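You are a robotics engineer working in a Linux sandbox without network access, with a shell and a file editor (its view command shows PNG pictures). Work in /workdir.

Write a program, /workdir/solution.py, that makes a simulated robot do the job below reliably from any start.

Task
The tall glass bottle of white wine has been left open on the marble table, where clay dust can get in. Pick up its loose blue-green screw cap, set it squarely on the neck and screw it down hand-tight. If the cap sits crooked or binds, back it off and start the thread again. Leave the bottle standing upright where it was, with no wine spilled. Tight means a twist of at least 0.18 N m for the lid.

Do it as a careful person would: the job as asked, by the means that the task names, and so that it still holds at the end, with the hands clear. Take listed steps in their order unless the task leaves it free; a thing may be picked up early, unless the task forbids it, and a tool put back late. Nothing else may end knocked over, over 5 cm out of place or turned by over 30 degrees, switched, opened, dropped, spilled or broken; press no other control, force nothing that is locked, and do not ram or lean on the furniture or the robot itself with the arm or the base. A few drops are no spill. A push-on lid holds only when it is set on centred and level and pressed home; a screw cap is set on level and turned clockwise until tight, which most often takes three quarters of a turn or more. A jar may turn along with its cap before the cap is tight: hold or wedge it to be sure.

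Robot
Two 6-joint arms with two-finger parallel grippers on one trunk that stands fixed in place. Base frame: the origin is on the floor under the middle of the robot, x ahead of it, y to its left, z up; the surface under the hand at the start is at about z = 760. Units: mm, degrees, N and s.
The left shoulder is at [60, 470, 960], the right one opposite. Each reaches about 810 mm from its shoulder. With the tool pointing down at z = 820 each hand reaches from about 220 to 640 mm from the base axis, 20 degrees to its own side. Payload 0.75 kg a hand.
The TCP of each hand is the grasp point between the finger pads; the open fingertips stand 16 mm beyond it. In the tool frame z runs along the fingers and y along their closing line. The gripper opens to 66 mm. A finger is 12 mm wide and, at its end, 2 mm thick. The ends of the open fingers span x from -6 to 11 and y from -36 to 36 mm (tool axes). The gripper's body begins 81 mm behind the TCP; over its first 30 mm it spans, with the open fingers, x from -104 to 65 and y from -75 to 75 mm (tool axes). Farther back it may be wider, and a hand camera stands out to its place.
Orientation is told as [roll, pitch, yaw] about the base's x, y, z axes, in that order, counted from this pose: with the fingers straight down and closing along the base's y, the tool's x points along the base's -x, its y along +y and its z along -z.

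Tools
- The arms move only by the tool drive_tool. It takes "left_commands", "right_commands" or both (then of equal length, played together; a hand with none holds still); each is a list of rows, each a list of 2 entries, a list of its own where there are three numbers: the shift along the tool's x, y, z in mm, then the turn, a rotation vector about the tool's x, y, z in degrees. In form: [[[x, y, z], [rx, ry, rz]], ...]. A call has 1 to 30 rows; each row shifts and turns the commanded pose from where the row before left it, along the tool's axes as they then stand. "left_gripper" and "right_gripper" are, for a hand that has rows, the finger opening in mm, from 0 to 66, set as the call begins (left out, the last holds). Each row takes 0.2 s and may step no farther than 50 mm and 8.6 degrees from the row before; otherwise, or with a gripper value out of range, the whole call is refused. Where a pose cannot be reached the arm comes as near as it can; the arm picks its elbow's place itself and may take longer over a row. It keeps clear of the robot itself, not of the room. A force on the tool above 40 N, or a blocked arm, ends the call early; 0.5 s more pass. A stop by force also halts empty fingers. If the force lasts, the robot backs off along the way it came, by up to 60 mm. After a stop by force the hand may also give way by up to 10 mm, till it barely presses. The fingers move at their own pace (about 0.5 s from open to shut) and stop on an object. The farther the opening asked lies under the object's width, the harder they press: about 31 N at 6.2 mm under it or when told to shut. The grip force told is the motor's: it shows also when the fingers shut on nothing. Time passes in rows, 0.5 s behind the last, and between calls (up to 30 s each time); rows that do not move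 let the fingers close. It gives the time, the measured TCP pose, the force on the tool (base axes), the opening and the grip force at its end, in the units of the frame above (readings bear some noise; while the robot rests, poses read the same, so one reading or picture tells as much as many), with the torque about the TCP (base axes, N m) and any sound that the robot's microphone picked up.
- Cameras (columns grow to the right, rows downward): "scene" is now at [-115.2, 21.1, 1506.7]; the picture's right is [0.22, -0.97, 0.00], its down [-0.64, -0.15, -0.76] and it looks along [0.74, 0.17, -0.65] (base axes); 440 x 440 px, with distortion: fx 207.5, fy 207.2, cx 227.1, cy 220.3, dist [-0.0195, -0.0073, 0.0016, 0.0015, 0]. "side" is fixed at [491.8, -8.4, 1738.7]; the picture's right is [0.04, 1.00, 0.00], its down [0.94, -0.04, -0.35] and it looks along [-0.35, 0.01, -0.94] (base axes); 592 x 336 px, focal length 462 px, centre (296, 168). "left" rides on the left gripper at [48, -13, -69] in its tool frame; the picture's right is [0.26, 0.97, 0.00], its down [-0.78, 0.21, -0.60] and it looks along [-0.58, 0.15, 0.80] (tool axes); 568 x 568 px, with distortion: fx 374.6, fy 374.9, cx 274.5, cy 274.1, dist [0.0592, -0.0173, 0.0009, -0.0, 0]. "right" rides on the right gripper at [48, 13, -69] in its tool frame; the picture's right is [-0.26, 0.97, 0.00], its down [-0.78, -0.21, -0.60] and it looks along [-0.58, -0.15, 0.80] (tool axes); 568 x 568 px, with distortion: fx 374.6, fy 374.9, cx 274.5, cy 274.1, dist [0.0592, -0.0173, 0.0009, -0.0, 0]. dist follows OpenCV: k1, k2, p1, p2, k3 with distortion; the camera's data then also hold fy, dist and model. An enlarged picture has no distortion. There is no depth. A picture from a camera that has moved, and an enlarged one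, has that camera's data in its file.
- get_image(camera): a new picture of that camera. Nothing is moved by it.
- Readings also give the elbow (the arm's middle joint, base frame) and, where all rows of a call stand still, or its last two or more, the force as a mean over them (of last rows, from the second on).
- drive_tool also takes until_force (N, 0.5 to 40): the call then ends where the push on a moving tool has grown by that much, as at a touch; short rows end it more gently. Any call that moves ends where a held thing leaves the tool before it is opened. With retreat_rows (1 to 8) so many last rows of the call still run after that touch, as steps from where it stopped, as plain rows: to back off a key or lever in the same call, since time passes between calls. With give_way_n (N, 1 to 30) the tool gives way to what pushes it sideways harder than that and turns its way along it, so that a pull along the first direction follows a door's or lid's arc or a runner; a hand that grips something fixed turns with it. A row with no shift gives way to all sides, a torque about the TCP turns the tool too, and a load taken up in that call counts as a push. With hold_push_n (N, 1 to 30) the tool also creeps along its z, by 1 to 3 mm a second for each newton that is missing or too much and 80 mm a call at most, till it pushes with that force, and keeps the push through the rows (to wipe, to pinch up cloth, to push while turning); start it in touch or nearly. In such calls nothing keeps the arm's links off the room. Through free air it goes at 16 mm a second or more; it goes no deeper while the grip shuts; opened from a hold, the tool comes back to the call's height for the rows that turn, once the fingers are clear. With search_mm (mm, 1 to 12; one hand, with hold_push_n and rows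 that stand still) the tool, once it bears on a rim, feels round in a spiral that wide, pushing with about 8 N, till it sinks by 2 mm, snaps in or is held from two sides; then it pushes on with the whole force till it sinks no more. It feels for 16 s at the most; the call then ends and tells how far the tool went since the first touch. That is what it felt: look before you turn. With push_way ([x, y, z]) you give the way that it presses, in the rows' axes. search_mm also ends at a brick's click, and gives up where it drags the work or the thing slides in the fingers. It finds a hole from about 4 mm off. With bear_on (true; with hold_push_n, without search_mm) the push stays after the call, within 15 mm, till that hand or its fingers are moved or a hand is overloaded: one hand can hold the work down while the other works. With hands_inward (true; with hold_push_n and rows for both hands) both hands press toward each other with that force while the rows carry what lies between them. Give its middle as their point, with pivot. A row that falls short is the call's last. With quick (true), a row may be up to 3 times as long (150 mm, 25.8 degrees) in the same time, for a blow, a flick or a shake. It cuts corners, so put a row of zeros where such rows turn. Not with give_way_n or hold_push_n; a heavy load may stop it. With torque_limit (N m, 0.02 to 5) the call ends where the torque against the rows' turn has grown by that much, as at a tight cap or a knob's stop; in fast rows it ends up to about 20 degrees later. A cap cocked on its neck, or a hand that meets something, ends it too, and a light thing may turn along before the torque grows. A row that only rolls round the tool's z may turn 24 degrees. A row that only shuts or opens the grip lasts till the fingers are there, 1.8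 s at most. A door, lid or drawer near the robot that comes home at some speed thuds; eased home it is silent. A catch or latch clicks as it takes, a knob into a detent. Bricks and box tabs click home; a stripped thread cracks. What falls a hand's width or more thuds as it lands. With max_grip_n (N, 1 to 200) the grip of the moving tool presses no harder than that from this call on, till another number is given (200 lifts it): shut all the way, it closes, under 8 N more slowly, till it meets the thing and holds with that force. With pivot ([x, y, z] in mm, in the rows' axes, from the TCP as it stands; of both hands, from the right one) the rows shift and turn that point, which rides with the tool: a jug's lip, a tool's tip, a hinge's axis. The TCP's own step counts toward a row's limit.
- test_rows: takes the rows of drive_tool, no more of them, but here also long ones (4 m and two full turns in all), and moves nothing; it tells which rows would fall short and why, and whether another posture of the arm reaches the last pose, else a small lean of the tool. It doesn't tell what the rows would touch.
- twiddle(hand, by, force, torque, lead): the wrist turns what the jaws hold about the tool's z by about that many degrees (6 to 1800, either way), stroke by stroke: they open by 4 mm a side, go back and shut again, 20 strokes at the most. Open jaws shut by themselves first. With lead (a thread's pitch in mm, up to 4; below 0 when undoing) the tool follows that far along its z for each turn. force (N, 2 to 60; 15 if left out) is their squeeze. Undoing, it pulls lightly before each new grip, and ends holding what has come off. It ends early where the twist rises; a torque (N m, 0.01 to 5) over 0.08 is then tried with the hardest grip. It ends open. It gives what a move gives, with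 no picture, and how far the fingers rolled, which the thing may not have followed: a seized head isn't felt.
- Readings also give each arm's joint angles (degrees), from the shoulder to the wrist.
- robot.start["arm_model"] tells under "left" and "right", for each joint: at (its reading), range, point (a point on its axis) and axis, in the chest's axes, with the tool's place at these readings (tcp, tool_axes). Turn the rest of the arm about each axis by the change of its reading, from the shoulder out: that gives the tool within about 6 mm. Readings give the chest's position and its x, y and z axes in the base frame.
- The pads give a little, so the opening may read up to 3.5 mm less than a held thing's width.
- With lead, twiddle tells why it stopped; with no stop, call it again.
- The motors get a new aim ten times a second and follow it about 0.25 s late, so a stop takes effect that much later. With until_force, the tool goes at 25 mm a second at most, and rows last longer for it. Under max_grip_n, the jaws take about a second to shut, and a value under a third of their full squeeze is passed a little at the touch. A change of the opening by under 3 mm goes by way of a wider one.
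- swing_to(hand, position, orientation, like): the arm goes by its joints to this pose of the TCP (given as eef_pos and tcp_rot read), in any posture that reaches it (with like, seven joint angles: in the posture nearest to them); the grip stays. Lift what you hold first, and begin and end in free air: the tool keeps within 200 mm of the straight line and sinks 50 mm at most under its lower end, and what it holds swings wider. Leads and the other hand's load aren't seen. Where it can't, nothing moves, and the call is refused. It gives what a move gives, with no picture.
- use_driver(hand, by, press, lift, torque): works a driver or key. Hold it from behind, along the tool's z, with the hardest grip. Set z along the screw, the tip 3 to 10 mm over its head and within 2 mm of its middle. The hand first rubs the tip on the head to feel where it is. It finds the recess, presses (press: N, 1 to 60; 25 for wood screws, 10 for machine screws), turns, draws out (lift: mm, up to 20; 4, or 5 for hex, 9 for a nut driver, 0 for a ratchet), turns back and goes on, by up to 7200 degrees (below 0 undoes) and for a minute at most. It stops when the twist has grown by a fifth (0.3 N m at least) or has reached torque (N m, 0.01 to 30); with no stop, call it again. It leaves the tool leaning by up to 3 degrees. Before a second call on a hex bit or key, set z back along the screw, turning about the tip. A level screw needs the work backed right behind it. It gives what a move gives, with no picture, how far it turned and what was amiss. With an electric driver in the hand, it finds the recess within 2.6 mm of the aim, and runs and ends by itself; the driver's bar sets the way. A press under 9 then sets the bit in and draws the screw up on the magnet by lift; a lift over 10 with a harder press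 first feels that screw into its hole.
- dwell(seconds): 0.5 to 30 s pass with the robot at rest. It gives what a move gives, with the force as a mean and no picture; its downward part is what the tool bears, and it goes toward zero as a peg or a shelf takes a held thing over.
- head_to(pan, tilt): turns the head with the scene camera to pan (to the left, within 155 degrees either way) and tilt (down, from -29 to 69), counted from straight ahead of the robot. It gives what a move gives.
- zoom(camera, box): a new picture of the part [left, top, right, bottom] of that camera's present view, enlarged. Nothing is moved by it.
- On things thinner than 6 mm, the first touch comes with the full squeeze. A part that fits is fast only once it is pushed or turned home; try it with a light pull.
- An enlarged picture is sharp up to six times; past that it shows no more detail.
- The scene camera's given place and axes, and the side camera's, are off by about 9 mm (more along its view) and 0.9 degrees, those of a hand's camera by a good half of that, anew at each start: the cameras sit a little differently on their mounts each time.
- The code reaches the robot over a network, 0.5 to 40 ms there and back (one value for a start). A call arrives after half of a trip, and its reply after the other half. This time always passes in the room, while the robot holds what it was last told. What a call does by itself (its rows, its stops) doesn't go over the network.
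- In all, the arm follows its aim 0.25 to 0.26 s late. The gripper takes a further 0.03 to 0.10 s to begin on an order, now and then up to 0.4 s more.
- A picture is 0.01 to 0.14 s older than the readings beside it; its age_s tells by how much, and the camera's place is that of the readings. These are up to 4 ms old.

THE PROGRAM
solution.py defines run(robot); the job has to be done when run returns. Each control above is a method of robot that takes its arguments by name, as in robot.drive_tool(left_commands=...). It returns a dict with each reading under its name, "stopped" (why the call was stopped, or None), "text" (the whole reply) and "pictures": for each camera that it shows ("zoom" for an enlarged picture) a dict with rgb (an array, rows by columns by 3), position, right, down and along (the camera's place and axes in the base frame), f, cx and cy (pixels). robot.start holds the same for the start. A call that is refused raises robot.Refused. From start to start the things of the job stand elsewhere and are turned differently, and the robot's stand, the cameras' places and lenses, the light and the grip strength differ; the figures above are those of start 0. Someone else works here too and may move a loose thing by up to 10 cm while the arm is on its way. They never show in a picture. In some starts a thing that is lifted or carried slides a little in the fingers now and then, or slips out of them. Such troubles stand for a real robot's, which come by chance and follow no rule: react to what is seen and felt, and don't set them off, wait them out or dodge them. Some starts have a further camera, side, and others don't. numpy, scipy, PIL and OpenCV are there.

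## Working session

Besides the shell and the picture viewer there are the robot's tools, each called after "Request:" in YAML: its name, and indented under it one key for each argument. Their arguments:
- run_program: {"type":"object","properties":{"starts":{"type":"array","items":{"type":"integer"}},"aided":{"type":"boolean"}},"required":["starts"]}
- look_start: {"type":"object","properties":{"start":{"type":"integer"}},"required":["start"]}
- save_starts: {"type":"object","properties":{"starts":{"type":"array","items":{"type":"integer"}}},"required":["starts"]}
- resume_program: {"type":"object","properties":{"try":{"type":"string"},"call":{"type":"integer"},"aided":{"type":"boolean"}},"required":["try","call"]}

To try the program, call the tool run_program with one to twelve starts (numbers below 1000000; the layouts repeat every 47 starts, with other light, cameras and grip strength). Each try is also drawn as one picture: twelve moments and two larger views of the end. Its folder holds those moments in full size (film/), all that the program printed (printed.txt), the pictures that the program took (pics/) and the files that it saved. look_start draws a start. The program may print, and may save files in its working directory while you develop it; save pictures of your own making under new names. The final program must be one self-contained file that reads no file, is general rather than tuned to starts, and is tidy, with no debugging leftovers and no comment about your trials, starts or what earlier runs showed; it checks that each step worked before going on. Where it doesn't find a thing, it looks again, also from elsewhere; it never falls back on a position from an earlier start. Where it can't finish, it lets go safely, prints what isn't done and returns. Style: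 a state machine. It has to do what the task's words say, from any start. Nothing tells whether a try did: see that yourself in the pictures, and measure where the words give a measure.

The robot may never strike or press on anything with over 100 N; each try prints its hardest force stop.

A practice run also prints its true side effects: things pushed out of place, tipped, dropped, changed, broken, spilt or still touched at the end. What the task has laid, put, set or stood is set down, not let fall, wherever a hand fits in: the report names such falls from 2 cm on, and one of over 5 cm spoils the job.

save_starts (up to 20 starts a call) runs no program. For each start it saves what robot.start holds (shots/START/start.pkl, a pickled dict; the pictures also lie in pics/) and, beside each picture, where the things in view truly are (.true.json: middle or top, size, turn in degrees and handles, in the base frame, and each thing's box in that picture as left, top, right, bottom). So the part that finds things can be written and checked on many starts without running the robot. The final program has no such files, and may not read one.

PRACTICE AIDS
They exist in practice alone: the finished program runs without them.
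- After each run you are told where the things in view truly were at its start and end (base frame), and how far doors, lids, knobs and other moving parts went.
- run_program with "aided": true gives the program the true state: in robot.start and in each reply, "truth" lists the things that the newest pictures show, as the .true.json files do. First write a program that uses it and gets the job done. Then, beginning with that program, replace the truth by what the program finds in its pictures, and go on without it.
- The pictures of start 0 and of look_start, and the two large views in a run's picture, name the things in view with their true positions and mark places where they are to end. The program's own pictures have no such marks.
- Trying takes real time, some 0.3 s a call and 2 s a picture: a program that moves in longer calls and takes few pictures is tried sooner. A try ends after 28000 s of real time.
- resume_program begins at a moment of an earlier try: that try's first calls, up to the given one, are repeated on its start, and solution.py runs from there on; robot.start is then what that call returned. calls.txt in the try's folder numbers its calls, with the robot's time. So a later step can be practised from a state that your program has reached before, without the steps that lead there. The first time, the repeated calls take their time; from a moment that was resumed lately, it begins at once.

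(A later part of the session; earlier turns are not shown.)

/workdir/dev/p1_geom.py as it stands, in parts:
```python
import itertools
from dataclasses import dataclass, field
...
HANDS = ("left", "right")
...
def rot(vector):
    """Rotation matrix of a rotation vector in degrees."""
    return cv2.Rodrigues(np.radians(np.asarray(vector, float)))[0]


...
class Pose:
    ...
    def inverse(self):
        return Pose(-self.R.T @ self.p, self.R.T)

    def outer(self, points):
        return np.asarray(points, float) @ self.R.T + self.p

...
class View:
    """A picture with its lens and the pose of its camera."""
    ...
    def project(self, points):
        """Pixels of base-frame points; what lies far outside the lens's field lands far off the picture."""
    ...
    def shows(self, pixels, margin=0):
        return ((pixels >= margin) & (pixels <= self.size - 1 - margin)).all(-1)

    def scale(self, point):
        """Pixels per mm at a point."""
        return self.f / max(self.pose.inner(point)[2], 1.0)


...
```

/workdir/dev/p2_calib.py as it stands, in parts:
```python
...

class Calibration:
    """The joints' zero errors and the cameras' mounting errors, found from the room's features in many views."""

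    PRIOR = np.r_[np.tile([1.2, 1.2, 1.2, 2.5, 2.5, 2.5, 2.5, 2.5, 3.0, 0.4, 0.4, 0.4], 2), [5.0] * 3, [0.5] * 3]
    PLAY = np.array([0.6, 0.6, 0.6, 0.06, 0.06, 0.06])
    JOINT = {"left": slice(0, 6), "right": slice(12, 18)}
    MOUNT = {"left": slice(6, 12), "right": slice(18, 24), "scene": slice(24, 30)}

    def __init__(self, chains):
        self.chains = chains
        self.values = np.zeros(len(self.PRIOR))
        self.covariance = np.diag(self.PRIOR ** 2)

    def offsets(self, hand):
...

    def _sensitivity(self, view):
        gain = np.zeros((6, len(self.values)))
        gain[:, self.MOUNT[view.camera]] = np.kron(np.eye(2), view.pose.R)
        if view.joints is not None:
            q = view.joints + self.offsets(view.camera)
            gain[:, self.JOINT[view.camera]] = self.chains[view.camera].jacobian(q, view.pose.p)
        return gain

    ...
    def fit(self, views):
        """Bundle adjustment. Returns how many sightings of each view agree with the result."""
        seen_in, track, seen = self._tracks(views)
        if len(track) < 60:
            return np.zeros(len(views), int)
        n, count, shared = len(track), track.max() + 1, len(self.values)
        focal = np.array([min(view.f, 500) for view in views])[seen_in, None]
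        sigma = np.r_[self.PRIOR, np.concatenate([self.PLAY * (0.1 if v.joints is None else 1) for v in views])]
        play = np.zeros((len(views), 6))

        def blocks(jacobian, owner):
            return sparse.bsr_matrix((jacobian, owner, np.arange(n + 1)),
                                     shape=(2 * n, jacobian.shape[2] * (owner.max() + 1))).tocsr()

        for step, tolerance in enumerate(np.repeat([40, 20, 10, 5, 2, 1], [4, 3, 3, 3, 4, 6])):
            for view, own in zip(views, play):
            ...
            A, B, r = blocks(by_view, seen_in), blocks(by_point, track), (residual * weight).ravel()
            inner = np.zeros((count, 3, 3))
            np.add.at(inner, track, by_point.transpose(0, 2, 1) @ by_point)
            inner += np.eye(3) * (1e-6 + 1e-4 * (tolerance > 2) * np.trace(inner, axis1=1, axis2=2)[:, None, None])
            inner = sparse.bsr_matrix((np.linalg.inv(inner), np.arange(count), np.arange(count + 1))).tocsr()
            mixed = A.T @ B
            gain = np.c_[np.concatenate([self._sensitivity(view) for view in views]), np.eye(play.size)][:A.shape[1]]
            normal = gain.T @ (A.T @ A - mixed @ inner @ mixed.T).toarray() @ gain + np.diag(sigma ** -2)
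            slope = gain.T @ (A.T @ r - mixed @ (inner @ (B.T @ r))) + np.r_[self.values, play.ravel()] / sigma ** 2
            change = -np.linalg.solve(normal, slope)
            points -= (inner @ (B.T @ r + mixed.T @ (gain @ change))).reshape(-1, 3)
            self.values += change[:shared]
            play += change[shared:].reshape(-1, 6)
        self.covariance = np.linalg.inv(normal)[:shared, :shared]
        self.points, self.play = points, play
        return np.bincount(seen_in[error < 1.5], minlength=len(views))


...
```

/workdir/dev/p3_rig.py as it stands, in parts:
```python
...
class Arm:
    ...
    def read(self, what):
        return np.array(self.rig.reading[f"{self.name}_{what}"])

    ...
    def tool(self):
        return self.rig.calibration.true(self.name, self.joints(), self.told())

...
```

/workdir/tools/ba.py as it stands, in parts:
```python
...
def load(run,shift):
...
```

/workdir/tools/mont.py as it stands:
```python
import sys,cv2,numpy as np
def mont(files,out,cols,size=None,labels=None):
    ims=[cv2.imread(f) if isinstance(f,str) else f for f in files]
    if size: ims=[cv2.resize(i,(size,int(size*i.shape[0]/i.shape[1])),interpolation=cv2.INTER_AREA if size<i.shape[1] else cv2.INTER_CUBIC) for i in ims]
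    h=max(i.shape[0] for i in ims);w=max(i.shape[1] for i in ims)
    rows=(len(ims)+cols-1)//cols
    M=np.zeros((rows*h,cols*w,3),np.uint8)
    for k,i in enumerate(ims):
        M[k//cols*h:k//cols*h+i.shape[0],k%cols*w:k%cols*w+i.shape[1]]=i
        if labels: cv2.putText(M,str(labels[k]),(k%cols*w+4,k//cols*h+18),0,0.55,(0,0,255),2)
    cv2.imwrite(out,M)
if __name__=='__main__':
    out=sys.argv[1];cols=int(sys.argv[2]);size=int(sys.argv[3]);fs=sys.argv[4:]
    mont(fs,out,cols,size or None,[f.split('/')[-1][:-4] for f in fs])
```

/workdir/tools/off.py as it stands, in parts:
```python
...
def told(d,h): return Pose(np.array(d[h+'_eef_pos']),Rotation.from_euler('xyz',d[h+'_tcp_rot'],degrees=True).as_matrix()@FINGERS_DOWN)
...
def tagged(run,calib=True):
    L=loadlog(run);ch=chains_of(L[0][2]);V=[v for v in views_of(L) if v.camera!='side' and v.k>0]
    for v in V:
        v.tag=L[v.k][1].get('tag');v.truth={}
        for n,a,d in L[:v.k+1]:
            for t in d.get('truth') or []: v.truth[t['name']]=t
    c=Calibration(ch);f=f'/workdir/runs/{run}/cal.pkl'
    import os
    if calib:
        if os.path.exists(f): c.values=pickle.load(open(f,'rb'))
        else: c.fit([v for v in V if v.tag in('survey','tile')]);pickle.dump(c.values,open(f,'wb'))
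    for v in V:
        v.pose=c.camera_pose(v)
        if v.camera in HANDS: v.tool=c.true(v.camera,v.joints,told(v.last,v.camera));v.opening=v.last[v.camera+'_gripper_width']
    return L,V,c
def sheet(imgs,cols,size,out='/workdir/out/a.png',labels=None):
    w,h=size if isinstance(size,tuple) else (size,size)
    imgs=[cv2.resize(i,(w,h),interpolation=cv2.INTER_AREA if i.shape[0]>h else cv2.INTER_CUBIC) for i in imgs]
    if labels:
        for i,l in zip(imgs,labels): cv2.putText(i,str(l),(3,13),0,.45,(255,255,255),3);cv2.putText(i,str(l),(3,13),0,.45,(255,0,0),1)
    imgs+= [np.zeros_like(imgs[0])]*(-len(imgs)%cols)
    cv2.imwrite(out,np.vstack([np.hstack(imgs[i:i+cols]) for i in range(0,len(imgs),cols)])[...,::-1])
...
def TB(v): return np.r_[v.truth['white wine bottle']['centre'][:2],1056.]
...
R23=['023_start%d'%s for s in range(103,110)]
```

View /workdir/out/a.png

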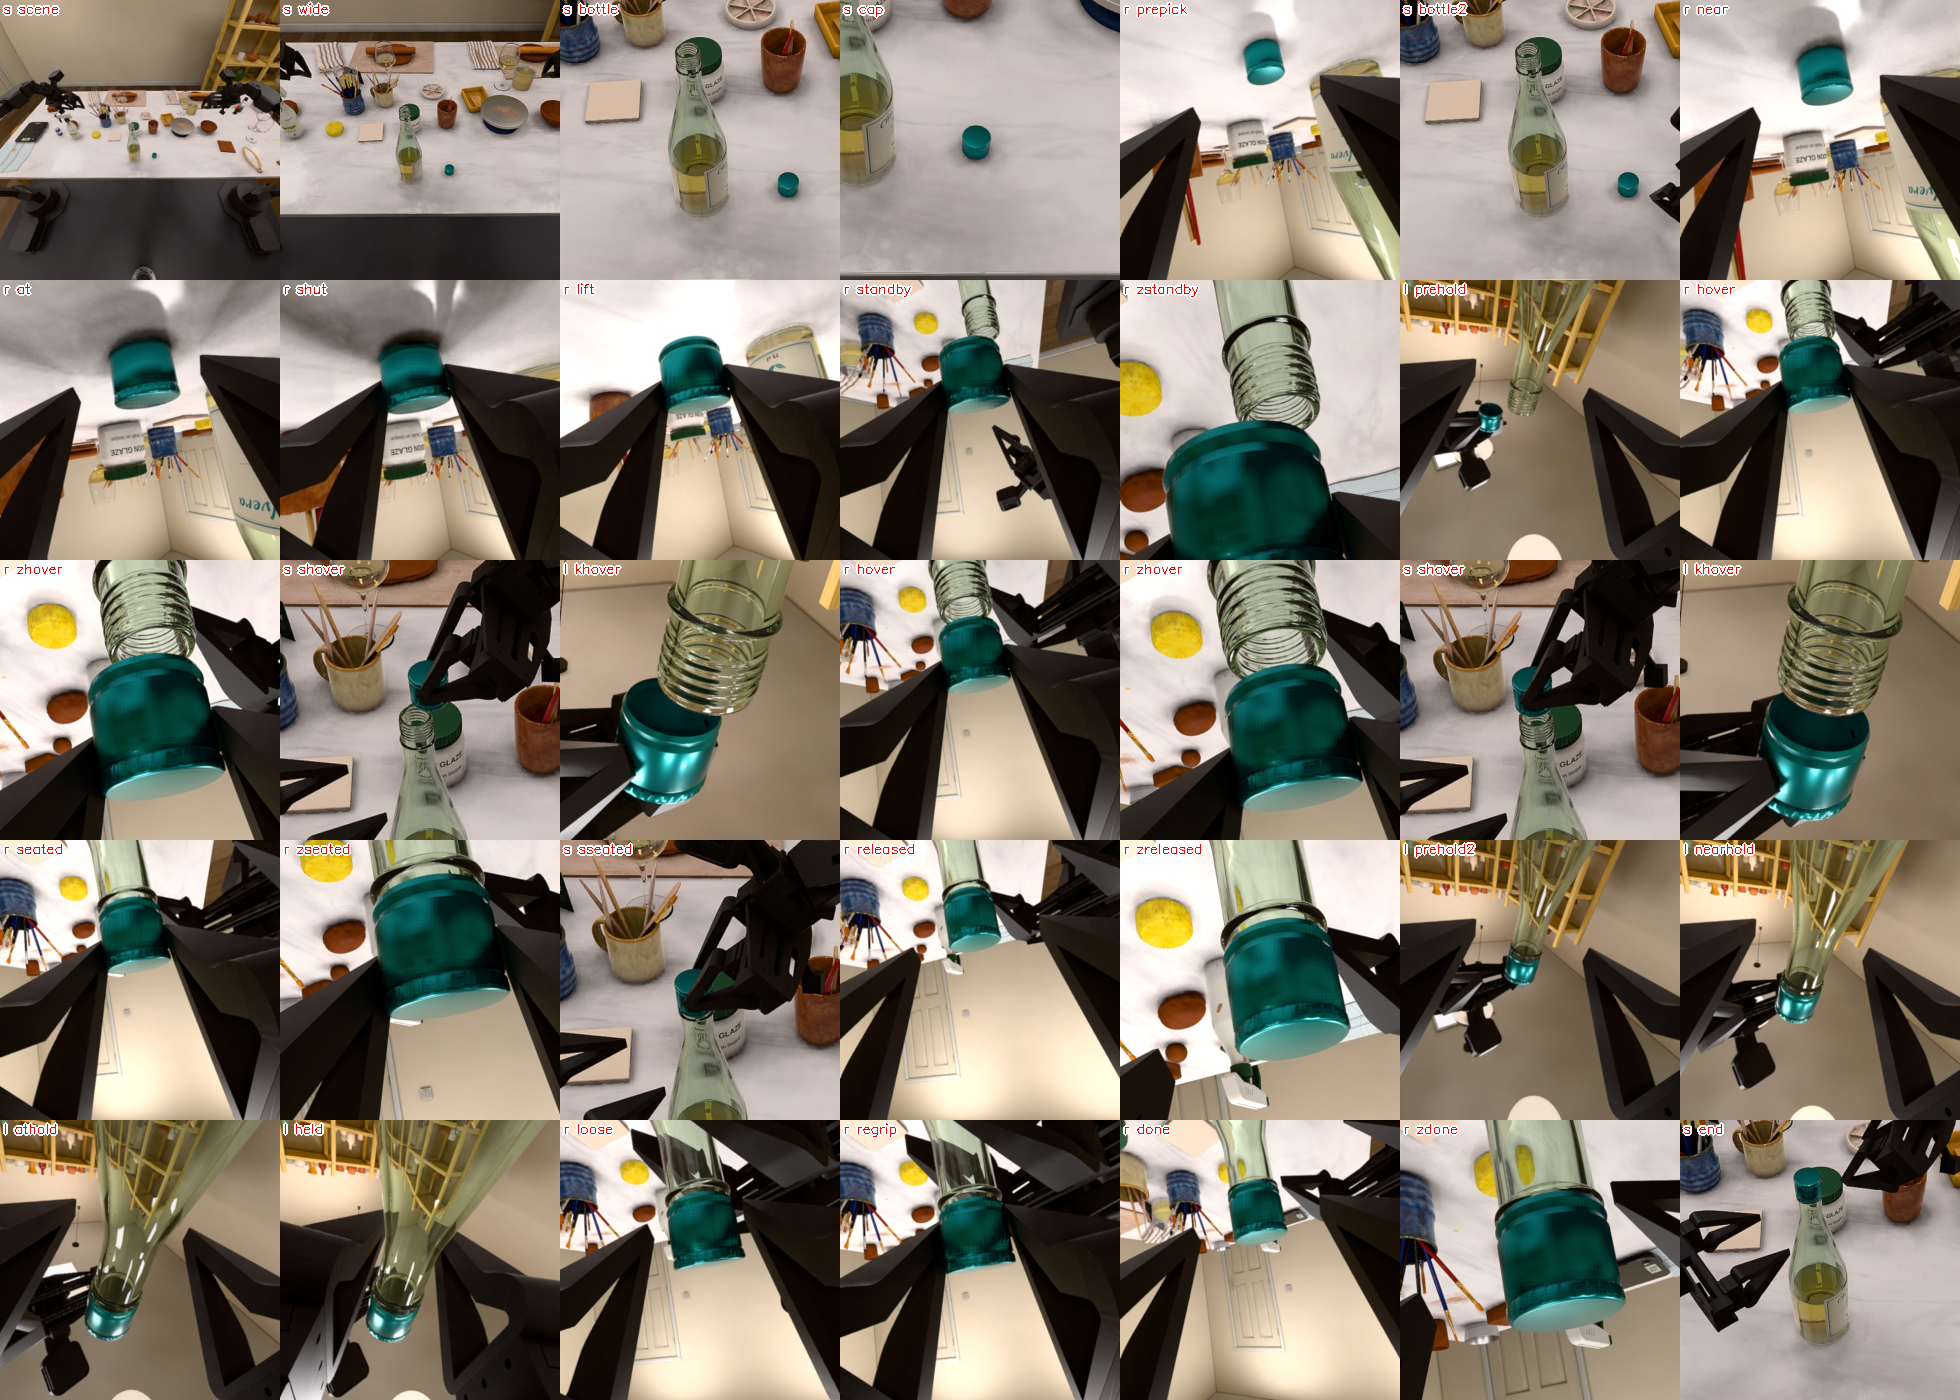

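```bash
cd /workdir && cat > /tmp/a.py <<'E'
exec(open('/workdir/tools/off.py').read())
ims=[]
for run in R23[:3]:
    L,V,c=tagged(run)
    for h in HANDS:
        S=[v.rgb for v in V if v.tag=='survey' and v.camera==h]
        m=np.max(S,0);ims.append((255*(m/255.)**.6).astype(np.uint8))
    print(c.values.round(1))
sheet([ims[i] for i in (0,2,4,1,3,5)],3,568)
E
python3 /tmp/a.py; ls shots/0 shots/0/pics; python3 -c "
import json;print(json.load(open('/workdir/start0/pics/000_left.json')))"
```

```text
[ 0.8 -0.2  0.2 -4.4 -0.1  2.1  2.2  0.8 -3.3  0.3  0.  -0.1  0.4  0.2 -0.4  0.9 -2.6  2.1  2.2  5.2  4.6 -0.5  0.2  0.2  2.  -5.6 11.6  0.2 -0.3 -1. ]
[ -1.3  -0.4   0.4   1.8   2.   -0.2   1.2   4.  -12.5  -0.4   0.1   0.    3.1   0.   -0.4  -6.4  -0.1   2.5  -0.9   1.9  -0.8  -0.3  -0.3  -0.1   0.5   7.6   1.3  -1.   -0.3  -0.4]
[ 1.8 -0.1 -0.5 -2.9 -0.3  1.2 -3.7  4.1  4.7  0.4 -0.4 -0.3 -2.2  0.7 -0.5  4.1  1.5 -2.1 -1.2  1.6  1.5  0.3  0.4  0.2  3.8  6.8  5.2 -1.4  0.4 -0.3]
shots/0:
pics
start.pkl

shots/0/pics:
000_left.json
000_left.png
000_left.true.json
000_right.json
000_right.png
000_right.true.json
000_scene.json
000_scene.png
000_scene.true.json
000_side.json
000_side.png
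000_side.true.json
{'position': [227.9, 75.3, 1230.8], 'right': [-0.2559, 0.9666, 0.0109], 'down': [0.7779, 0.1993, 0.5959], 'along': [0.5738, 0.161, -0.8029], 'f': 374.6, 'cx': 274.5, 'cy': 274.1, 'fy': 374.9, 'dist': [0.0592, -0.0173, 0.0009, -0.0, 0], 'model': 'radial', 'age_s': 0.039}
```

View /workdir/out/a.png

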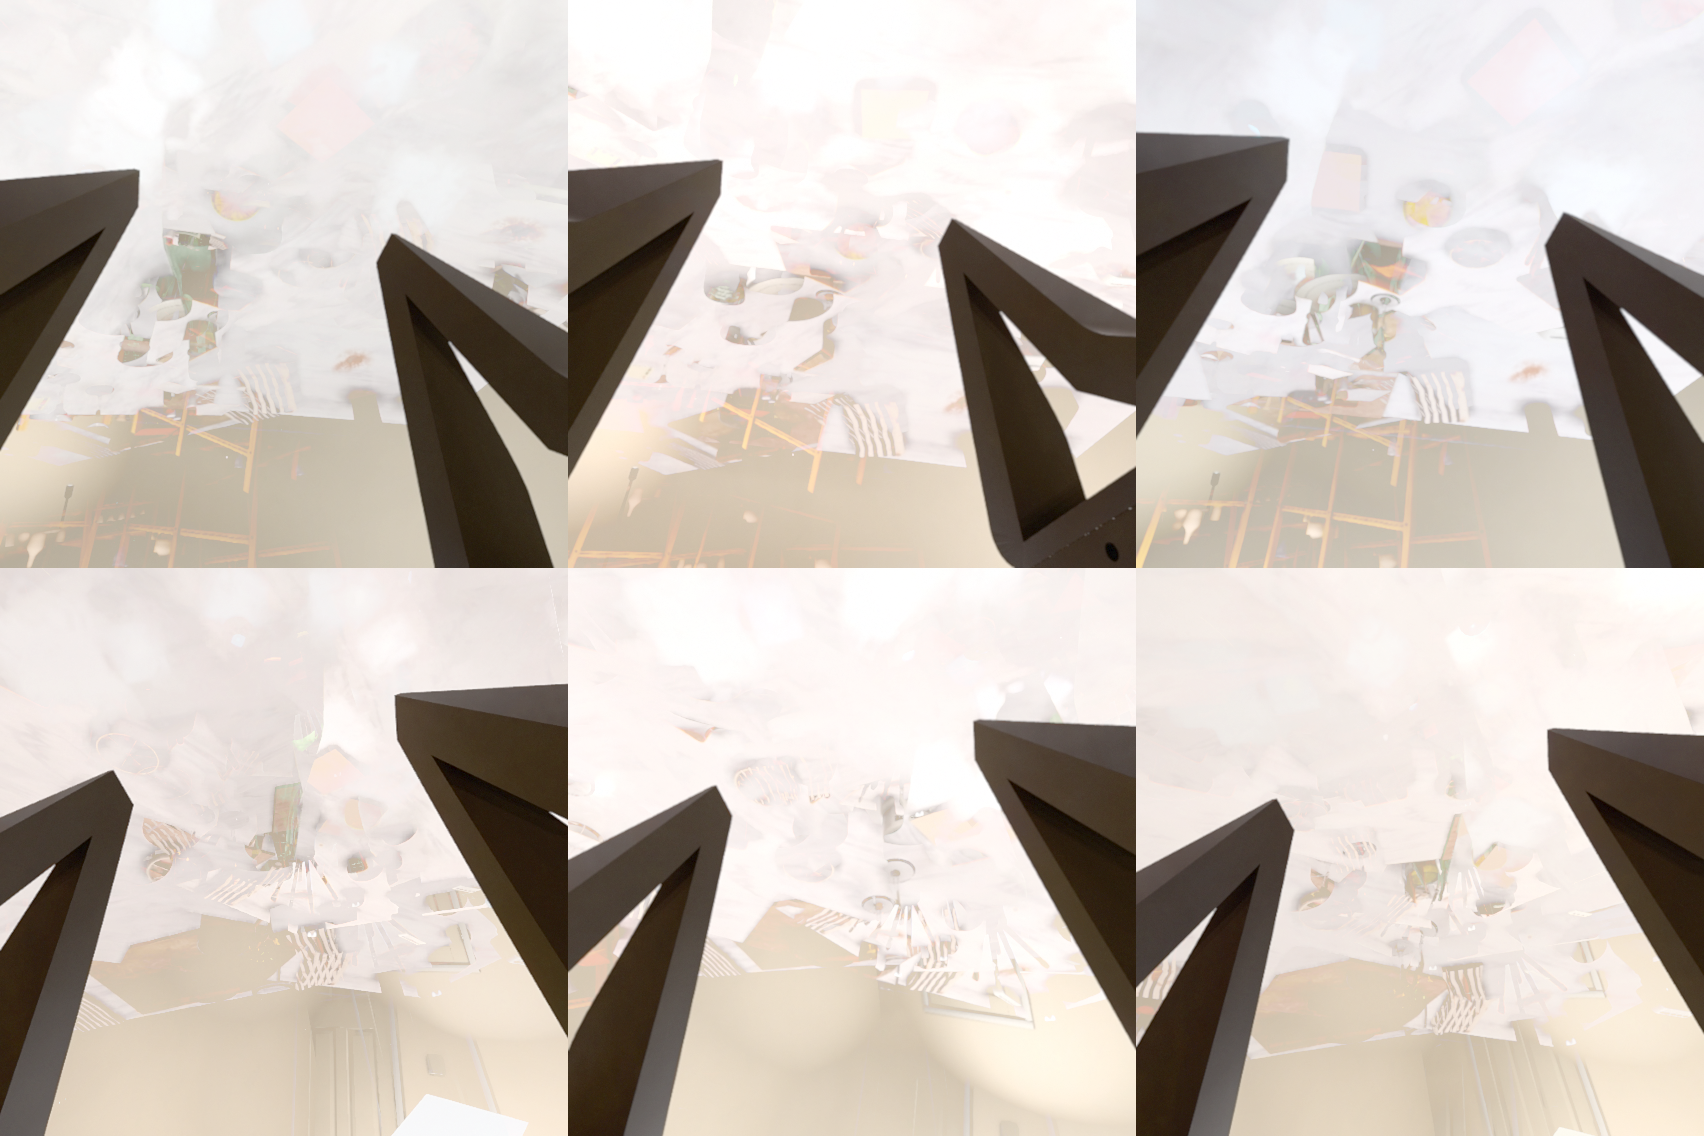

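```bash
cd /workdir && cat > tools/fingerfit.py <<'E'
exec(open('/workdir/tools/off.py').read())
D=[]
def sdf(rgb):
    dark=(rgb.max(2)<105).astype(np.uint8);dark=cv2.morphologyEx(dark,cv2.MORPH_OPEN,np.ones((3,3)))
    d=cv2.distanceTransform(1-dark,cv2.DIST_L2,0)-cv2.distanceTransform(dark,cv2.DIST_L2,0)
    return cv2.GaussianBlur(d-0.5*np.sign(d),(0,0),1.0)
for s in sorted(glob.glob('/workdir/shots/*/start.pkl')):
    st=pickle.load(open(s,'rb'))
    for h in HANDS:
        v=View(h,st['pictures'][h]);v.mount=told(st,h).inverse()*v.told;v.pose=v.mount;v.w=st[h+'_gripper_width'];v.d=sdf(v.rgb);D.append(v)
print(np.array([v.mount.p for v in D if v.camera=='left']).std(0),np.array([v.f for v in D]).std(),np.array([v.w for v in D]).std())
def pts(g,w):
    A,B=np.array([g[0],g[1],g[2]]),np.array([g[3],g[4],g[5]])
    dA,dB=np.array([g[6],g[7],-1]),np.array([g[8],g[9],-1])
    P=np.r_[A+np.linspace(1,40,14)[:,None]*dA,B+np.linspace(1,24,14)[:,None]*dB,np.linspace(A,B,9)[1:-1]+[0,0,0]]
    P=P+[0,w/2,0]
    return np.r_[P,P*[1,-1,1]]
def res(v,g,m):
    v.pose=v.mount*Pose(m[:3],rot(m[3:]));u=v.project(pts(g,v.w))
    return ndimage.map_coordinates(v.d,u[:,::-1].T,order=1,mode='nearest')*v.shows(u,3)
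g=np.array([-6,0,16,6,1.5,16,-.15,0,.15,.3]);S=np.array([2.5,2.5,5,.4,.4,.4])
v=D[0];ims=[]
for v in D[:6]:
    im=(255*(v.rgb/255.)**.6).astype(np.uint8)
    for p in v.project(pts(g,v.w)): cv2.circle(im,tuple(p.astype(int).tolist()),2,(255,0,0),-1)
    ims.append(im)
sheet(ims,3,568)
E
python3 tools/fingerfit.py
```

```text
[1.19 0.78 1.08] 1.1368683772161603e-13 0.1531923528205841
```

View /workdir/out/a.png

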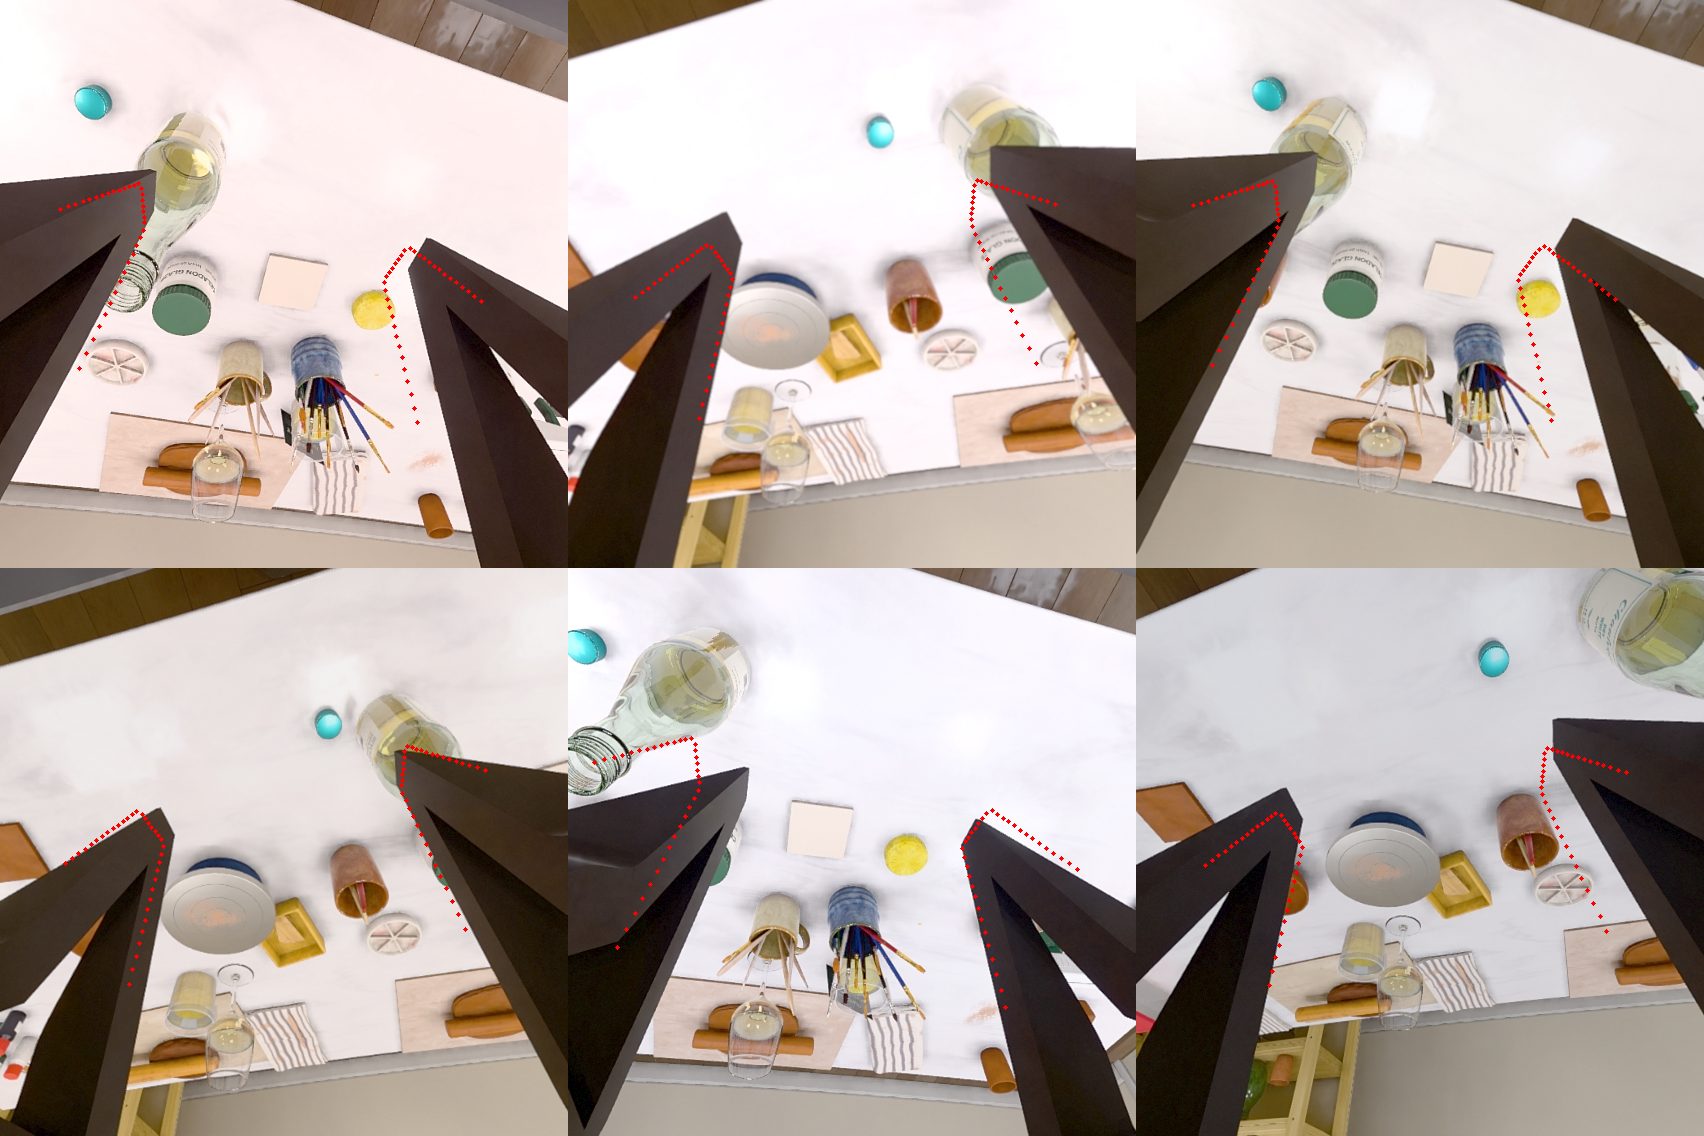

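```bash
cd /workdir && cat >> tools/fingerfit.py <<'E'
def fitm(v,g,m=None):
    best=None
    starts=[m] if m is not None else [np.r_[a,b,0,0,0,0] for a in(-7,0,7) for b in(-7,0,7)]
    for m in starts:
        r=least_squares(lambda m:np.r_[res(v,g,m),m/S*.5],m,loss='soft_l1',f_scale=1,diff_step=None,x_scale=S,jac=lambda m:np.array([(np.r_[res(v,g,m+e),(m+e)/S*.5]-np.r_[res(v,g,m-e),(m-e)/S*.5])/(2*e.sum()) for e in np.diag(S*.02)]).T,max_nfev=30)
        if best is None or r.cost<best.cost: best=r
    return best.x
M=np.array([fitm(v,g) for v in D])
G0=g.copy();GS=np.array([1,.3,.3,1,1,.3,1,.1,1,1])
for it in range(12):
    H=np.diag(GS**-2.);b=(g-G0)/GS**2;keep=[]
    for v,m in zip(D,M):
        r=res(v,g,m);sc=max(.5,4*.6**it);w=1/(1+(r/sc)**2)/.5**2
        Jg=np.array([(res(v,g+e,m)-res(v,g-e,m))/(2*e.sum()) for e in np.diag([.05]*6+[.002]*4)]).T
        Jm=np.array([(res(v,g,m+e)-res(v,g,m-e))/(2*e.sum()) for e in np.diag(S*.02)]).T
        Hm=np.linalg.inv(Jm.T*w@Jm+np.diag(S**-2.));C=Jg.T*w@Jm;bm=Jm.T@(w*r)+m/S**2
        H+=Jg.T*w@Jg-C@Hm@C.T;b+=Jg.T@(w*r)-C@Hm@bm;keep.append((Hm,C,bm))
    dg=-np.linalg.solve(H,b);g=g+dg
    M=np.array([m-Hm@(bm+C.T@dg) for m,(Hm,C,bm) in zip(M,keep)])
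    if it==4: M=np.array([fitm(v,g) for v in D])
    R=np.array([res(v,g,m) for v,m in zip(D,M)]);print(g.round(3),np.median(abs(R)).round(2))
print(M.mean(0),M.std(0));print(np.median(R,0).round(1));print(np.median(abs(R),1).round(2));print(np.sqrt(np.diag(keep[0][0])))
print(g.round(4).tolist());print(M[::2].mean(0),M[1::2].mean(0))
E
python3 tools/fingerfit.py
```

```text
[1.19 0.78 1.08] 1.1368683772161603e-13 0.1531923528205841
[-7.38  0.7  16.43  3.71  0.59 15.79 -0.16 -0.    0.23  0.33] 0.33
[-5.09  1.31 16.86  5.81  1.32 16.35 -0.19  0.01  0.24  0.34] 0.22
[-4.98  1.96 17.71  5.93  2.09 17.39 -0.22  0.03  0.24  0.35] 0.21
[-5.16  2.46 17.96  5.82  2.64 17.8  -0.24  0.04  0.23  0.36] 0.2
[-4.91  2.71 18.05  6.1   2.93 18.01 -0.26  0.05  0.23  0.37] 0.19
[-3.33  2.47 17.48  7.58  2.72 17.59 -0.25  0.04  0.23  0.35] 0.18
[-3.21  2.87 17.68  7.74  3.18 17.93 -0.27  0.05  0.23  0.36] 0.18
[-3.34  2.88 17.73  7.57  3.23 18.09 -0.28  0.06  0.23  0.36] 0.17
[-3.39  2.82 17.69  7.47  3.2  18.13 -0.28  0.06  0.23  0.36] 0.17
[-3.08  2.78 17.5   7.75  3.19 18.02 -0.28  0.06  0.23  0.36] 0.17
[-3.13  2.71 17.36  7.65  3.13 17.93 -0.29  0.06  0.23  0.36] 0.17
[-3.02  2.63 17.37  7.72  3.06 17.98 -0.29  0.06  0.23  0.36] 0.17
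[-0.6   1.59 -6.23  0.01 -0.1  -0.04] [2.92 3.65 8.75 0.36 0.48 0.47]
[ 0.1 -0.   0.  -0.  -0.1 -0.1 -0.1 -0.1 -0.1 -0.1 -0.  -0.   0.1  0.1  0.6 -0.  -0.1 -0.  -0.   0.  -0.  -0.  -0.1 -0.  -0.  -0.   0.   0.   0.2  0.1  0.   0.  -0.1 -0.1 -0.2  0.   0.
 -0.  -0.  -0.1 -0.1 -0.1 -0.2 -0.1 -0.1 -0.1  0.   0.1  0.1  0.7 -0.1 -0.1 -0.1 -0.1  0.  -0.1 -0.   0.   0.   0.   0.   0.   0.   0.2  0.1  0.1  0.  -0.  -0.1 -0.1]
[0.14 0.28 0.18 0.2  0.1  0.17 0.2  0.19 0.2  0.22 0.12 0.14 0.27 0.16 0.29 0.21 0.17 0.16 0.17 0.17 0.23 0.14 0.22 0.19 0.2  0.11 0.15 0.2  0.18 0.14 0.25 0.21 0.15 0.15 0.18 0.16 0.15
 0.18 0.23 0.13 0.14 0.16 0.14 0.14 0.29 0.13 0.16 0.17 0.17 0.16 0.2  0.21 0.24 0.15 0.14 0.15 0.16 0.13 0.15 0.16 0.13 0.19 0.15 0.16 0.15 0.16 0.16 0.16 0.15 0.13 0.11 0.12 0.15 0.12
 0.21 0.21 0.18 0.14 0.15 0.14 0.11 0.2  0.14 0.31 0.14 0.23 0.14 0.16 0.22 1.05 0.14 6.07 0.12 0.13 0.14 0.14 0.25 0.12 0.12 0.13 0.13 0.62]
[0.24 0.21 0.08 0.13 0.13 0.04]
[-3.0193, 2.6289, 17.3658, 7.7216, 3.0632, 17.9781, -0.2896, 0.0627, 0.2302, 0.3586]
[-0.32  1.46 -6.09 -0.07 -0.41 -0.34] [-0.88  1.73 -6.38  0.1   0.21  0.26]
```

```bash
cd /workdir && sed -i 's/^G0=g.copy();GS=.*/G0=g.copy();GS=np.array([3,.001,.001,3,1,1,1,.1,1,1]);S=np.array([3,3,7.5,.4,.4,.4])/; s/^g=np.array(\[-6,0,16,6,1.5,16,-.15,0,.15,.3\])/g=np.array([-4,0,16,6,.4,16.5,-.29,0.06,.23,.36])/; s/np.linspace(1,24,14)/np.linspace(2,24,14)/' tools/fingerfit.py && python3 tools/fingerfit.py | tail -14
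```

```text
[-1.76  0.   16.    8.05  0.54 17.05 -0.31  0.07  0.23  0.35] 0.15
[-1.71  0.   16.    8.1   0.54 17.07 -0.31  0.07  0.23  0.36] 0.15
[-1.74  0.   16.    8.06  0.55 17.09 -0.31  0.07  0.23  0.36] 0.15
[-1.72  0.   16.    8.08  0.55 17.12 -0.31  0.08  0.23  0.36] 0.15
[-0.71  0.35 -0.75  0.05 -0.09 -0.  ] [3.42 3.94 7.64 0.36 0.34 0.42]
[ 0.1  0.   0.   0.  -0.1 -0.  -0.1 -0.1 -0.1 -0.1 -0.   0.1  0.  -0.   0.1  0.  -0.  -0.   0.  -0.   0.  -0.  -0.  -0.  -0.  -0.  -0.  -0.1  0.1  0.   0.   0.  -0.  -0.  -0.   0.1  0.
 -0.  -0.  -0.1 -0.1 -0.1 -0.2 -0.2 -0.1  0.   0.1  0.1  0.1 -0.  -0.1 -0.1 -0.   0.  -0.  -0.  -0.   0.   0.   0.   0.  -0.   0.   0.   0.   0.   0.  -0.  -0.  -0. ]
[ 0.13  0.22  0.14  0.18  0.1   0.15  0.16  0.18  0.2   0.17  0.11  0.12  0.22  0.15  0.25  0.18  0.16  0.14  0.11  0.19  0.19  0.12  0.18  0.16  0.19  0.15  0.17  0.17  0.11  0.11  0.2
  0.19  0.16  0.13  0.19  0.15  0.16  0.15  0.29  0.12  0.12  0.12  0.13  0.12  0.22  0.11  0.11  0.18  0.14  0.15  0.18  0.2   0.19  0.14  0.13  0.12  0.14  0.14  0.13  0.15  0.15  0.16
  0.12  0.16  0.15  0.16  0.16  0.16  0.14  0.12  0.09  0.14  0.13  0.11  0.17  0.24  0.17  0.14  0.13  0.12  0.09  0.16  0.13  0.3   0.14  0.14  0.12  0.13  0.2   7.66  0.14  0.57  0.1
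  0.11  0.11  0.14  0.22  0.16  0.11  0.13  0.14 11.89]
[0.21 0.18 0.08 0.12 0.12 0.04]
[-1.7148, 0.0001, 16.0, 8.0758, 0.5542, 17.1175, -0.3145, 0.0758, 0.2281, 0.3584]
[-0.39  0.46 -0.07 -0.04 -0.21 -0.29] [-1.03  0.25 -1.42  0.14  0.04  0.29]
```

```bash
cd /workdir && python3 - <<'E'
s=open('dev/p2_calib.py').read()
s=s.replace('''    PRIOR = np.r_[np.tile([1.2, 1.2, 1.2, 2.5, 2.5, 2.5, 2.5, 2.5, 3.0, 0.4, 0.4, 0.4], 2), [5.0] * 3, [0.5] * 3]
''','''    HAND_MOUNT = np.array([3.5, 3.5, 7.5, 0.4, 0.4, 0.4])
    PRIOR = np.r_[np.tile(np.r_[1.2, 1.2, 1.2, 2.5, 2.5, 2.5, HAND_MOUNT], 2), 1.6 * HAND_MOUNT]
''')
s=s.replace('''        self.values = np.zeros(len(self.PRIOR))
        self.covariance = np.diag(self.PRIOR ** 2)
''','''        self.values, self.expected, self.sigma = np.zeros(len(self.PRIOR)), np.zeros(len(self.PRIOR)), self.PRIOR.copy()
''')
s=s.replace('''    def _sensitivity(self, view):''','''    def fit_fingers(self, views, tool, opening):
        """Find a hand camera's mounting from the fingers' outline, which alone stays dark in all its views."""
        view, brightest = copy.copy(views[-1]), np.max([view.rgb for view in views], axis=(0, 3))
        dark = cv2.morphologyEx((brightest < 105).astype(np.uint8), cv2.MORPH_OPEN, np.ones((3, 3)))
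        distance = cv2.distanceTransform(1 - dark, cv2.DIST_L2, 0) - cv2.distanceTransform(dark, cv2.DIST_L2, 0)
        distance = cv2.GaussianBlur(distance - 0.5 * np.sign(distance), (0, 0), 1.0)
        outline = FINGER_OUTLINE + [0, opening / 2, 0]
        outline = tool.outer(np.r_[outline, outline * [1, -1, 1]])

        def misses(mount):
            view.pose = view.told * Pose(mount[:3], rot(mount[3:]))
            pixels = view.project(outline)
            return np.r_[ndimage.map_coordinates(distance, pixels.T[::-1], order=1, mode="nearest"),
                         0.5 * mount / self.HAND_MOUNT]

        grid = (np.r_[place, 0, 0, 0] for place in itertools.product(range(-12, 13, 3), range(-12, 13, 3), range(-21, 22, 7)))
        start = min(grid, key=lambda mount: np.abs(misses(mount)).sum())
        found = least_squares(misses, start, loss="soft_l1", x_scale=self.HAND_MOUNT)
        if np.percentile(np.abs(found.fun), 80) < 1.2:
            own = self.MOUNT[view.camera]
            self.values[own], self.expected[own], self.sigma[own] = found.x, found.x, np.repeat([0.3, 0.15], 3)

    def _sensitivity(self, view):''')
s=s.replace('sigma = np.r_[self.PRIOR, np.conc','sigma = np.r_[self.sigma, np.conc')
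s=s.replace('np.r_[self.values, play.ravel()] / sigma ** 2','np.r_[self.values - self.expected, play.ravel()] / sigma ** 2')
s=s.replace('''        self.covariance = np.linalg.inv(normal)[:shared, :shared]
        self.points, self.play = points, play
''','')
s=s.replace('''class Calibration:''','''FINGER_OUTLINE = np.r_[np.linspace((-14.6, 3.0, -24.0), (-2.3, 0.1, 15.0), 14),
                       np.linspace((-0.8, 0.1, 16.1), (6.6, 0.5, 17.0), 7),
                       np.linspace((8.3, 1.3, 15.1), (13.3, 9.15, -6.9), 14)]


class Calibration:''',1)
open('dev/p2_calib.py','w').write(s)
s=open('dev/p1_geom.py').read().replace('import itertools','import copy\nimport itertools',1);open('dev/p1_geom.py','w').write(s)
s=open('tools/off.py').read()
s=s.replace("else: c.fit([v for v in V if v.tag in('survey','tile')]);","else:\n            for h in HANDS:\n                S=[v for v in V if v.tag=='survey' and v.camera==h];c.fit_fingers(S,told(S[-1].last,h),S[-1].last[h+'_gripper_width'])\n            c.fit([v for v in V if v.tag in('survey','tile')]);")
open('tools/off.py','w').write(s)
E
for d in runs/023_start10*; do mv $d/cal.pkl $d/cal_old.pkl; done
cat > /tmp/a.py <<'E'
exec(open('/workdir/tools/off.py').read())
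for run in R23:
    t=time.time();L,V,c=tagged(run);old=pickle.load(open(f'/workdir/runs/{run}/cal_old.pkl','rb'))
    print(run,time.time()-t);print(' old',old.round(1));print(' fin',c.expected.round(1));print(' new',c.values.round(1))
E
python3 /tmp/a.py
```

```text
023_start103 2.1014113426208496
 old [ 0.8 -0.2  0.2 -4.4 -0.1  2.1  2.2  0.8 -3.3  0.3  0.  -0.1  0.4  0.2 -0.4  0.9 -2.6  2.1  2.2  5.2  4.6 -0.5  0.2  0.2  2.  -5.6 11.6  0.2 -0.3 -1. ]
 fin [ 0.   0.   0.   0.   0.   0.   1.9  1.  -3.   0.   0.5 -0.4  0.   0.   0.   0.   0.   0.   4.6  6.5  8.3 -0.3  0.3  0.4  0.   0.   0.   0.   0.   0. ]
 new [ 1.  -0.2  0.2 -4.3 -0.1  1.7  1.9  0.9 -3.1  0.2  0.3 -0.5  0.4 -0.3  0.2  0.9 -2.9  2.   4.5  6.5  8.1 -0.3  0.1  0.2  3.9 -5.3 18.   0.2 -0.4 -1. ]
023_start104 2.1907951831817627
 old [ -1.3  -0.4   0.4   1.8   2.   -0.2   1.2   4.  -12.5  -0.4   0.1   0.    3.1   0.   -0.4  -6.4  -0.1   2.5  -0.9   1.9  -0.8  -0.3  -0.3  -0.1   0.5   7.6   1.3  -1.   -0.3  -0.4]
 fin [  0.    0.    0.    0.    0.    0.    0.7   5.6 -14.3   0.1  -0.   -0.1   0.    0.    0.    0.    0.    0.    0.3   3.3  -1.2  -0.1  -0.   -0.    0.    0.    0.    0.    0.    0. ]
 new [ -1.3  -0.4   0.3   1.8   2.1  -0.3   0.8   5.6 -14.3  -0.3   0.1  -0.    3.   -0.   -0.4  -6.3  -0.1   2.5   0.1   3.3  -1.2  -0.3  -0.3  -0.2   1.    6.7   0.6  -1.   -0.3  -0.4]
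023_start105 2.0863595008850098
 old [ 1.8 -0.1 -0.5 -2.9 -0.3  1.2 -3.7  4.1  4.7  0.4 -0.4 -0.3 -2.2  0.7 -0.5  4.1  1.5 -2.1 -1.2  1.6  1.5  0.3  0.4  0.2  3.8  6.8  5.2 -1.4  0.4 -0.3]
 fin [ 0.   0.   0.   0.   0.   0.  -1.6  6.7  6.4  0.3 -0.6 -0.8  0.   0.   0.   0.   0.   0.  -0.7  1.3  5.4  0.1 -0.   0.4  0.   0.   0.   0.   0.   0. ]
 new [ 2.1 -0.6  0.1 -2.9 -0.4  0.9 -1.9  6.4  6.3  0.5 -0.4 -0.6 -2.1  0.2  0.1  4.1  1.3 -2.4 -0.8  1.3  5.1  0.4  0.1  0.5  4.6  6.3  8.9 -1.5  0.4 -0.2]
023_start106 2.046198844909668
 old [  1.7  -0.5   0.6  -3.1   1.2   2.1   0.1  -2.9 -13.4   0.2  -0.4  -0.4  -0.7  -0.4   0.8   2.4   1.3  -1.1  -4.4   0.7   1.6   0.2   0.    0.1  -5.8  -8.9   9.2   0.2  -0.7  -0.6]
 fin [  0.    0.    0.    0.    0.    0.   -1.4  -0.6 -12.    0.6  -0.4  -0.3   0.    0.    0.    0.    0.    0.   -4.7   1.8   2.4   0.1  -0.2   0.5   0.    0.    0.    0.    0.    0. ]
 new [  1.8  -0.9   1.1  -3.1   1.1   2.2  -1.3  -0.7 -12.2   0.4  -0.4  -0.3  -0.4  -0.4   0.9   2.4   1.2  -1.5  -4.6   1.7   2.4   0.2  -0.2   0.5  -6.   -8.8  13.4   0.2  -0.8  -0.8]
023_start107 2.1401119232177734
 old [  0.7  -0.1   0.   -3.5   1.6  -4.    0.6  -1.3  -2.5   0.    0.2   0.3   2.7   0.   -0.5  -3.9  -2.3  -3.7   0.3   4.4  -1.9   0.    0.2  -0.   -3.1   5.3 -15.9   0.8  -0.7  -0.8]
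 fin [ 0.   0.   0.   0.   0.   0.   1.1  0.1 -3.4  0.4  0.3 -0.2  0.   0.   0.   0.   0.   0.   3.3  5.7 -2.1  0.1  0.2  0.1  0.   0.   0.   0.   0.   0. ]
 new [  0.5  -0.2   0.2  -3.5   1.6  -4.4   1.1  -0.   -3.4   0.1   0.4  -0.1   2.6   0.   -0.5  -3.9  -2.3  -3.9   3.1   5.7  -2.2   0.1   0.    0.1  -1.7   3.4 -22.6   0.7  -0.8  -0.8]
023_start108 2.3238842487335205
 old [-2.   0.5  0.2  3.7  1.3  2.9  2.2  2.4  8.8 -0.4  0.4  0.2  1.7 -0.1  0.6 -1.2 -1.3  3.1  1.7 -1.8  4.7  0.5 -0.2 -0.1  5.6  3.2 14.3 -0.1 -0.7  0.3]
 fin [ 0.   0.   0.   0.   0.   0.   0.7  3.4 10.  -0.1  0.4 -0.5  0.   0.   0.   0.   0.   0.   2.7 -1.9  5.4  0.7  0.1  0.1  0.   0.   0.   0.   0.   0. ]
 new [-2.1  0.2  0.6  3.7  1.2  2.3  0.9  3.4 10.1 -0.3  0.7 -0.3  2.1 -0.3  0.8 -1.1 -1.3  3.1  2.6 -1.9  5.5  0.6 -0.1 -0.1  5.2  3.5 23.6 -0.1 -0.9  0.2]
023_start109 2.046476125717163
 old [ 1.5 -0.5  0.5 -3.4 -0.3  1.2 -3.6 -0.2 -1.1  0.2 -0.5 -0.3  1.3 -0.6  0.7 -3.2  0.   0.8 -7.6  0.  -4.2 -0.4 -0.2  0.1  4.4 -2.4  2.2  0.1 -0.2  1.4]
 fin [ 0.   0.   0.   0.   0.   0.  -3.5  1.9 -3.4  0.3 -0.7 -0.7  0.   0.   0.   0.   0.   0.  -7.5  0.5 -4.5 -0.3 -0.1 -0.1  0.   0.   0.   0.   0.   0. ]
 new [ 1.5 -0.3  0.2 -3.4 -0.2  1.  -3.6  1.8 -3.3  0.2 -0.5 -0.5  1.3 -0.7  0.7 -3.2  0.   1.  -7.6  0.5 -4.5 -0.4 -0.1 -0.   4.8 -2.5  2.6  0.1 -0.1  1.5]
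```

```bash
cd /workdir && cat > /tmp/a.py <<'E'
exec(open('/workdir/tools/off.py').read())
ims=[];lab=[]
for run in R23[:4]:
    L,V,c=tagged(run)
    k=[v for v in V if v.tag=='khover'][-1];z=[v for v in V if v.tag=='zhover']
    for v in (k,z[0],[v for v in V if v.tag=='zstandby'][0],[v for v in V if v.tag=='zreleased'][0]):
        ims.append((255*(v.rgb[::-1,::-1]/255.)**.7).astype(np.uint8));lab.append(f'{v.tag} {v.rgb.shape[0]} {v.scale(TB(v)):.1f}')
sheet(ims,4,480,labels=lab)
E
python3 /tmp/a.py
```

```text
(no output)
```

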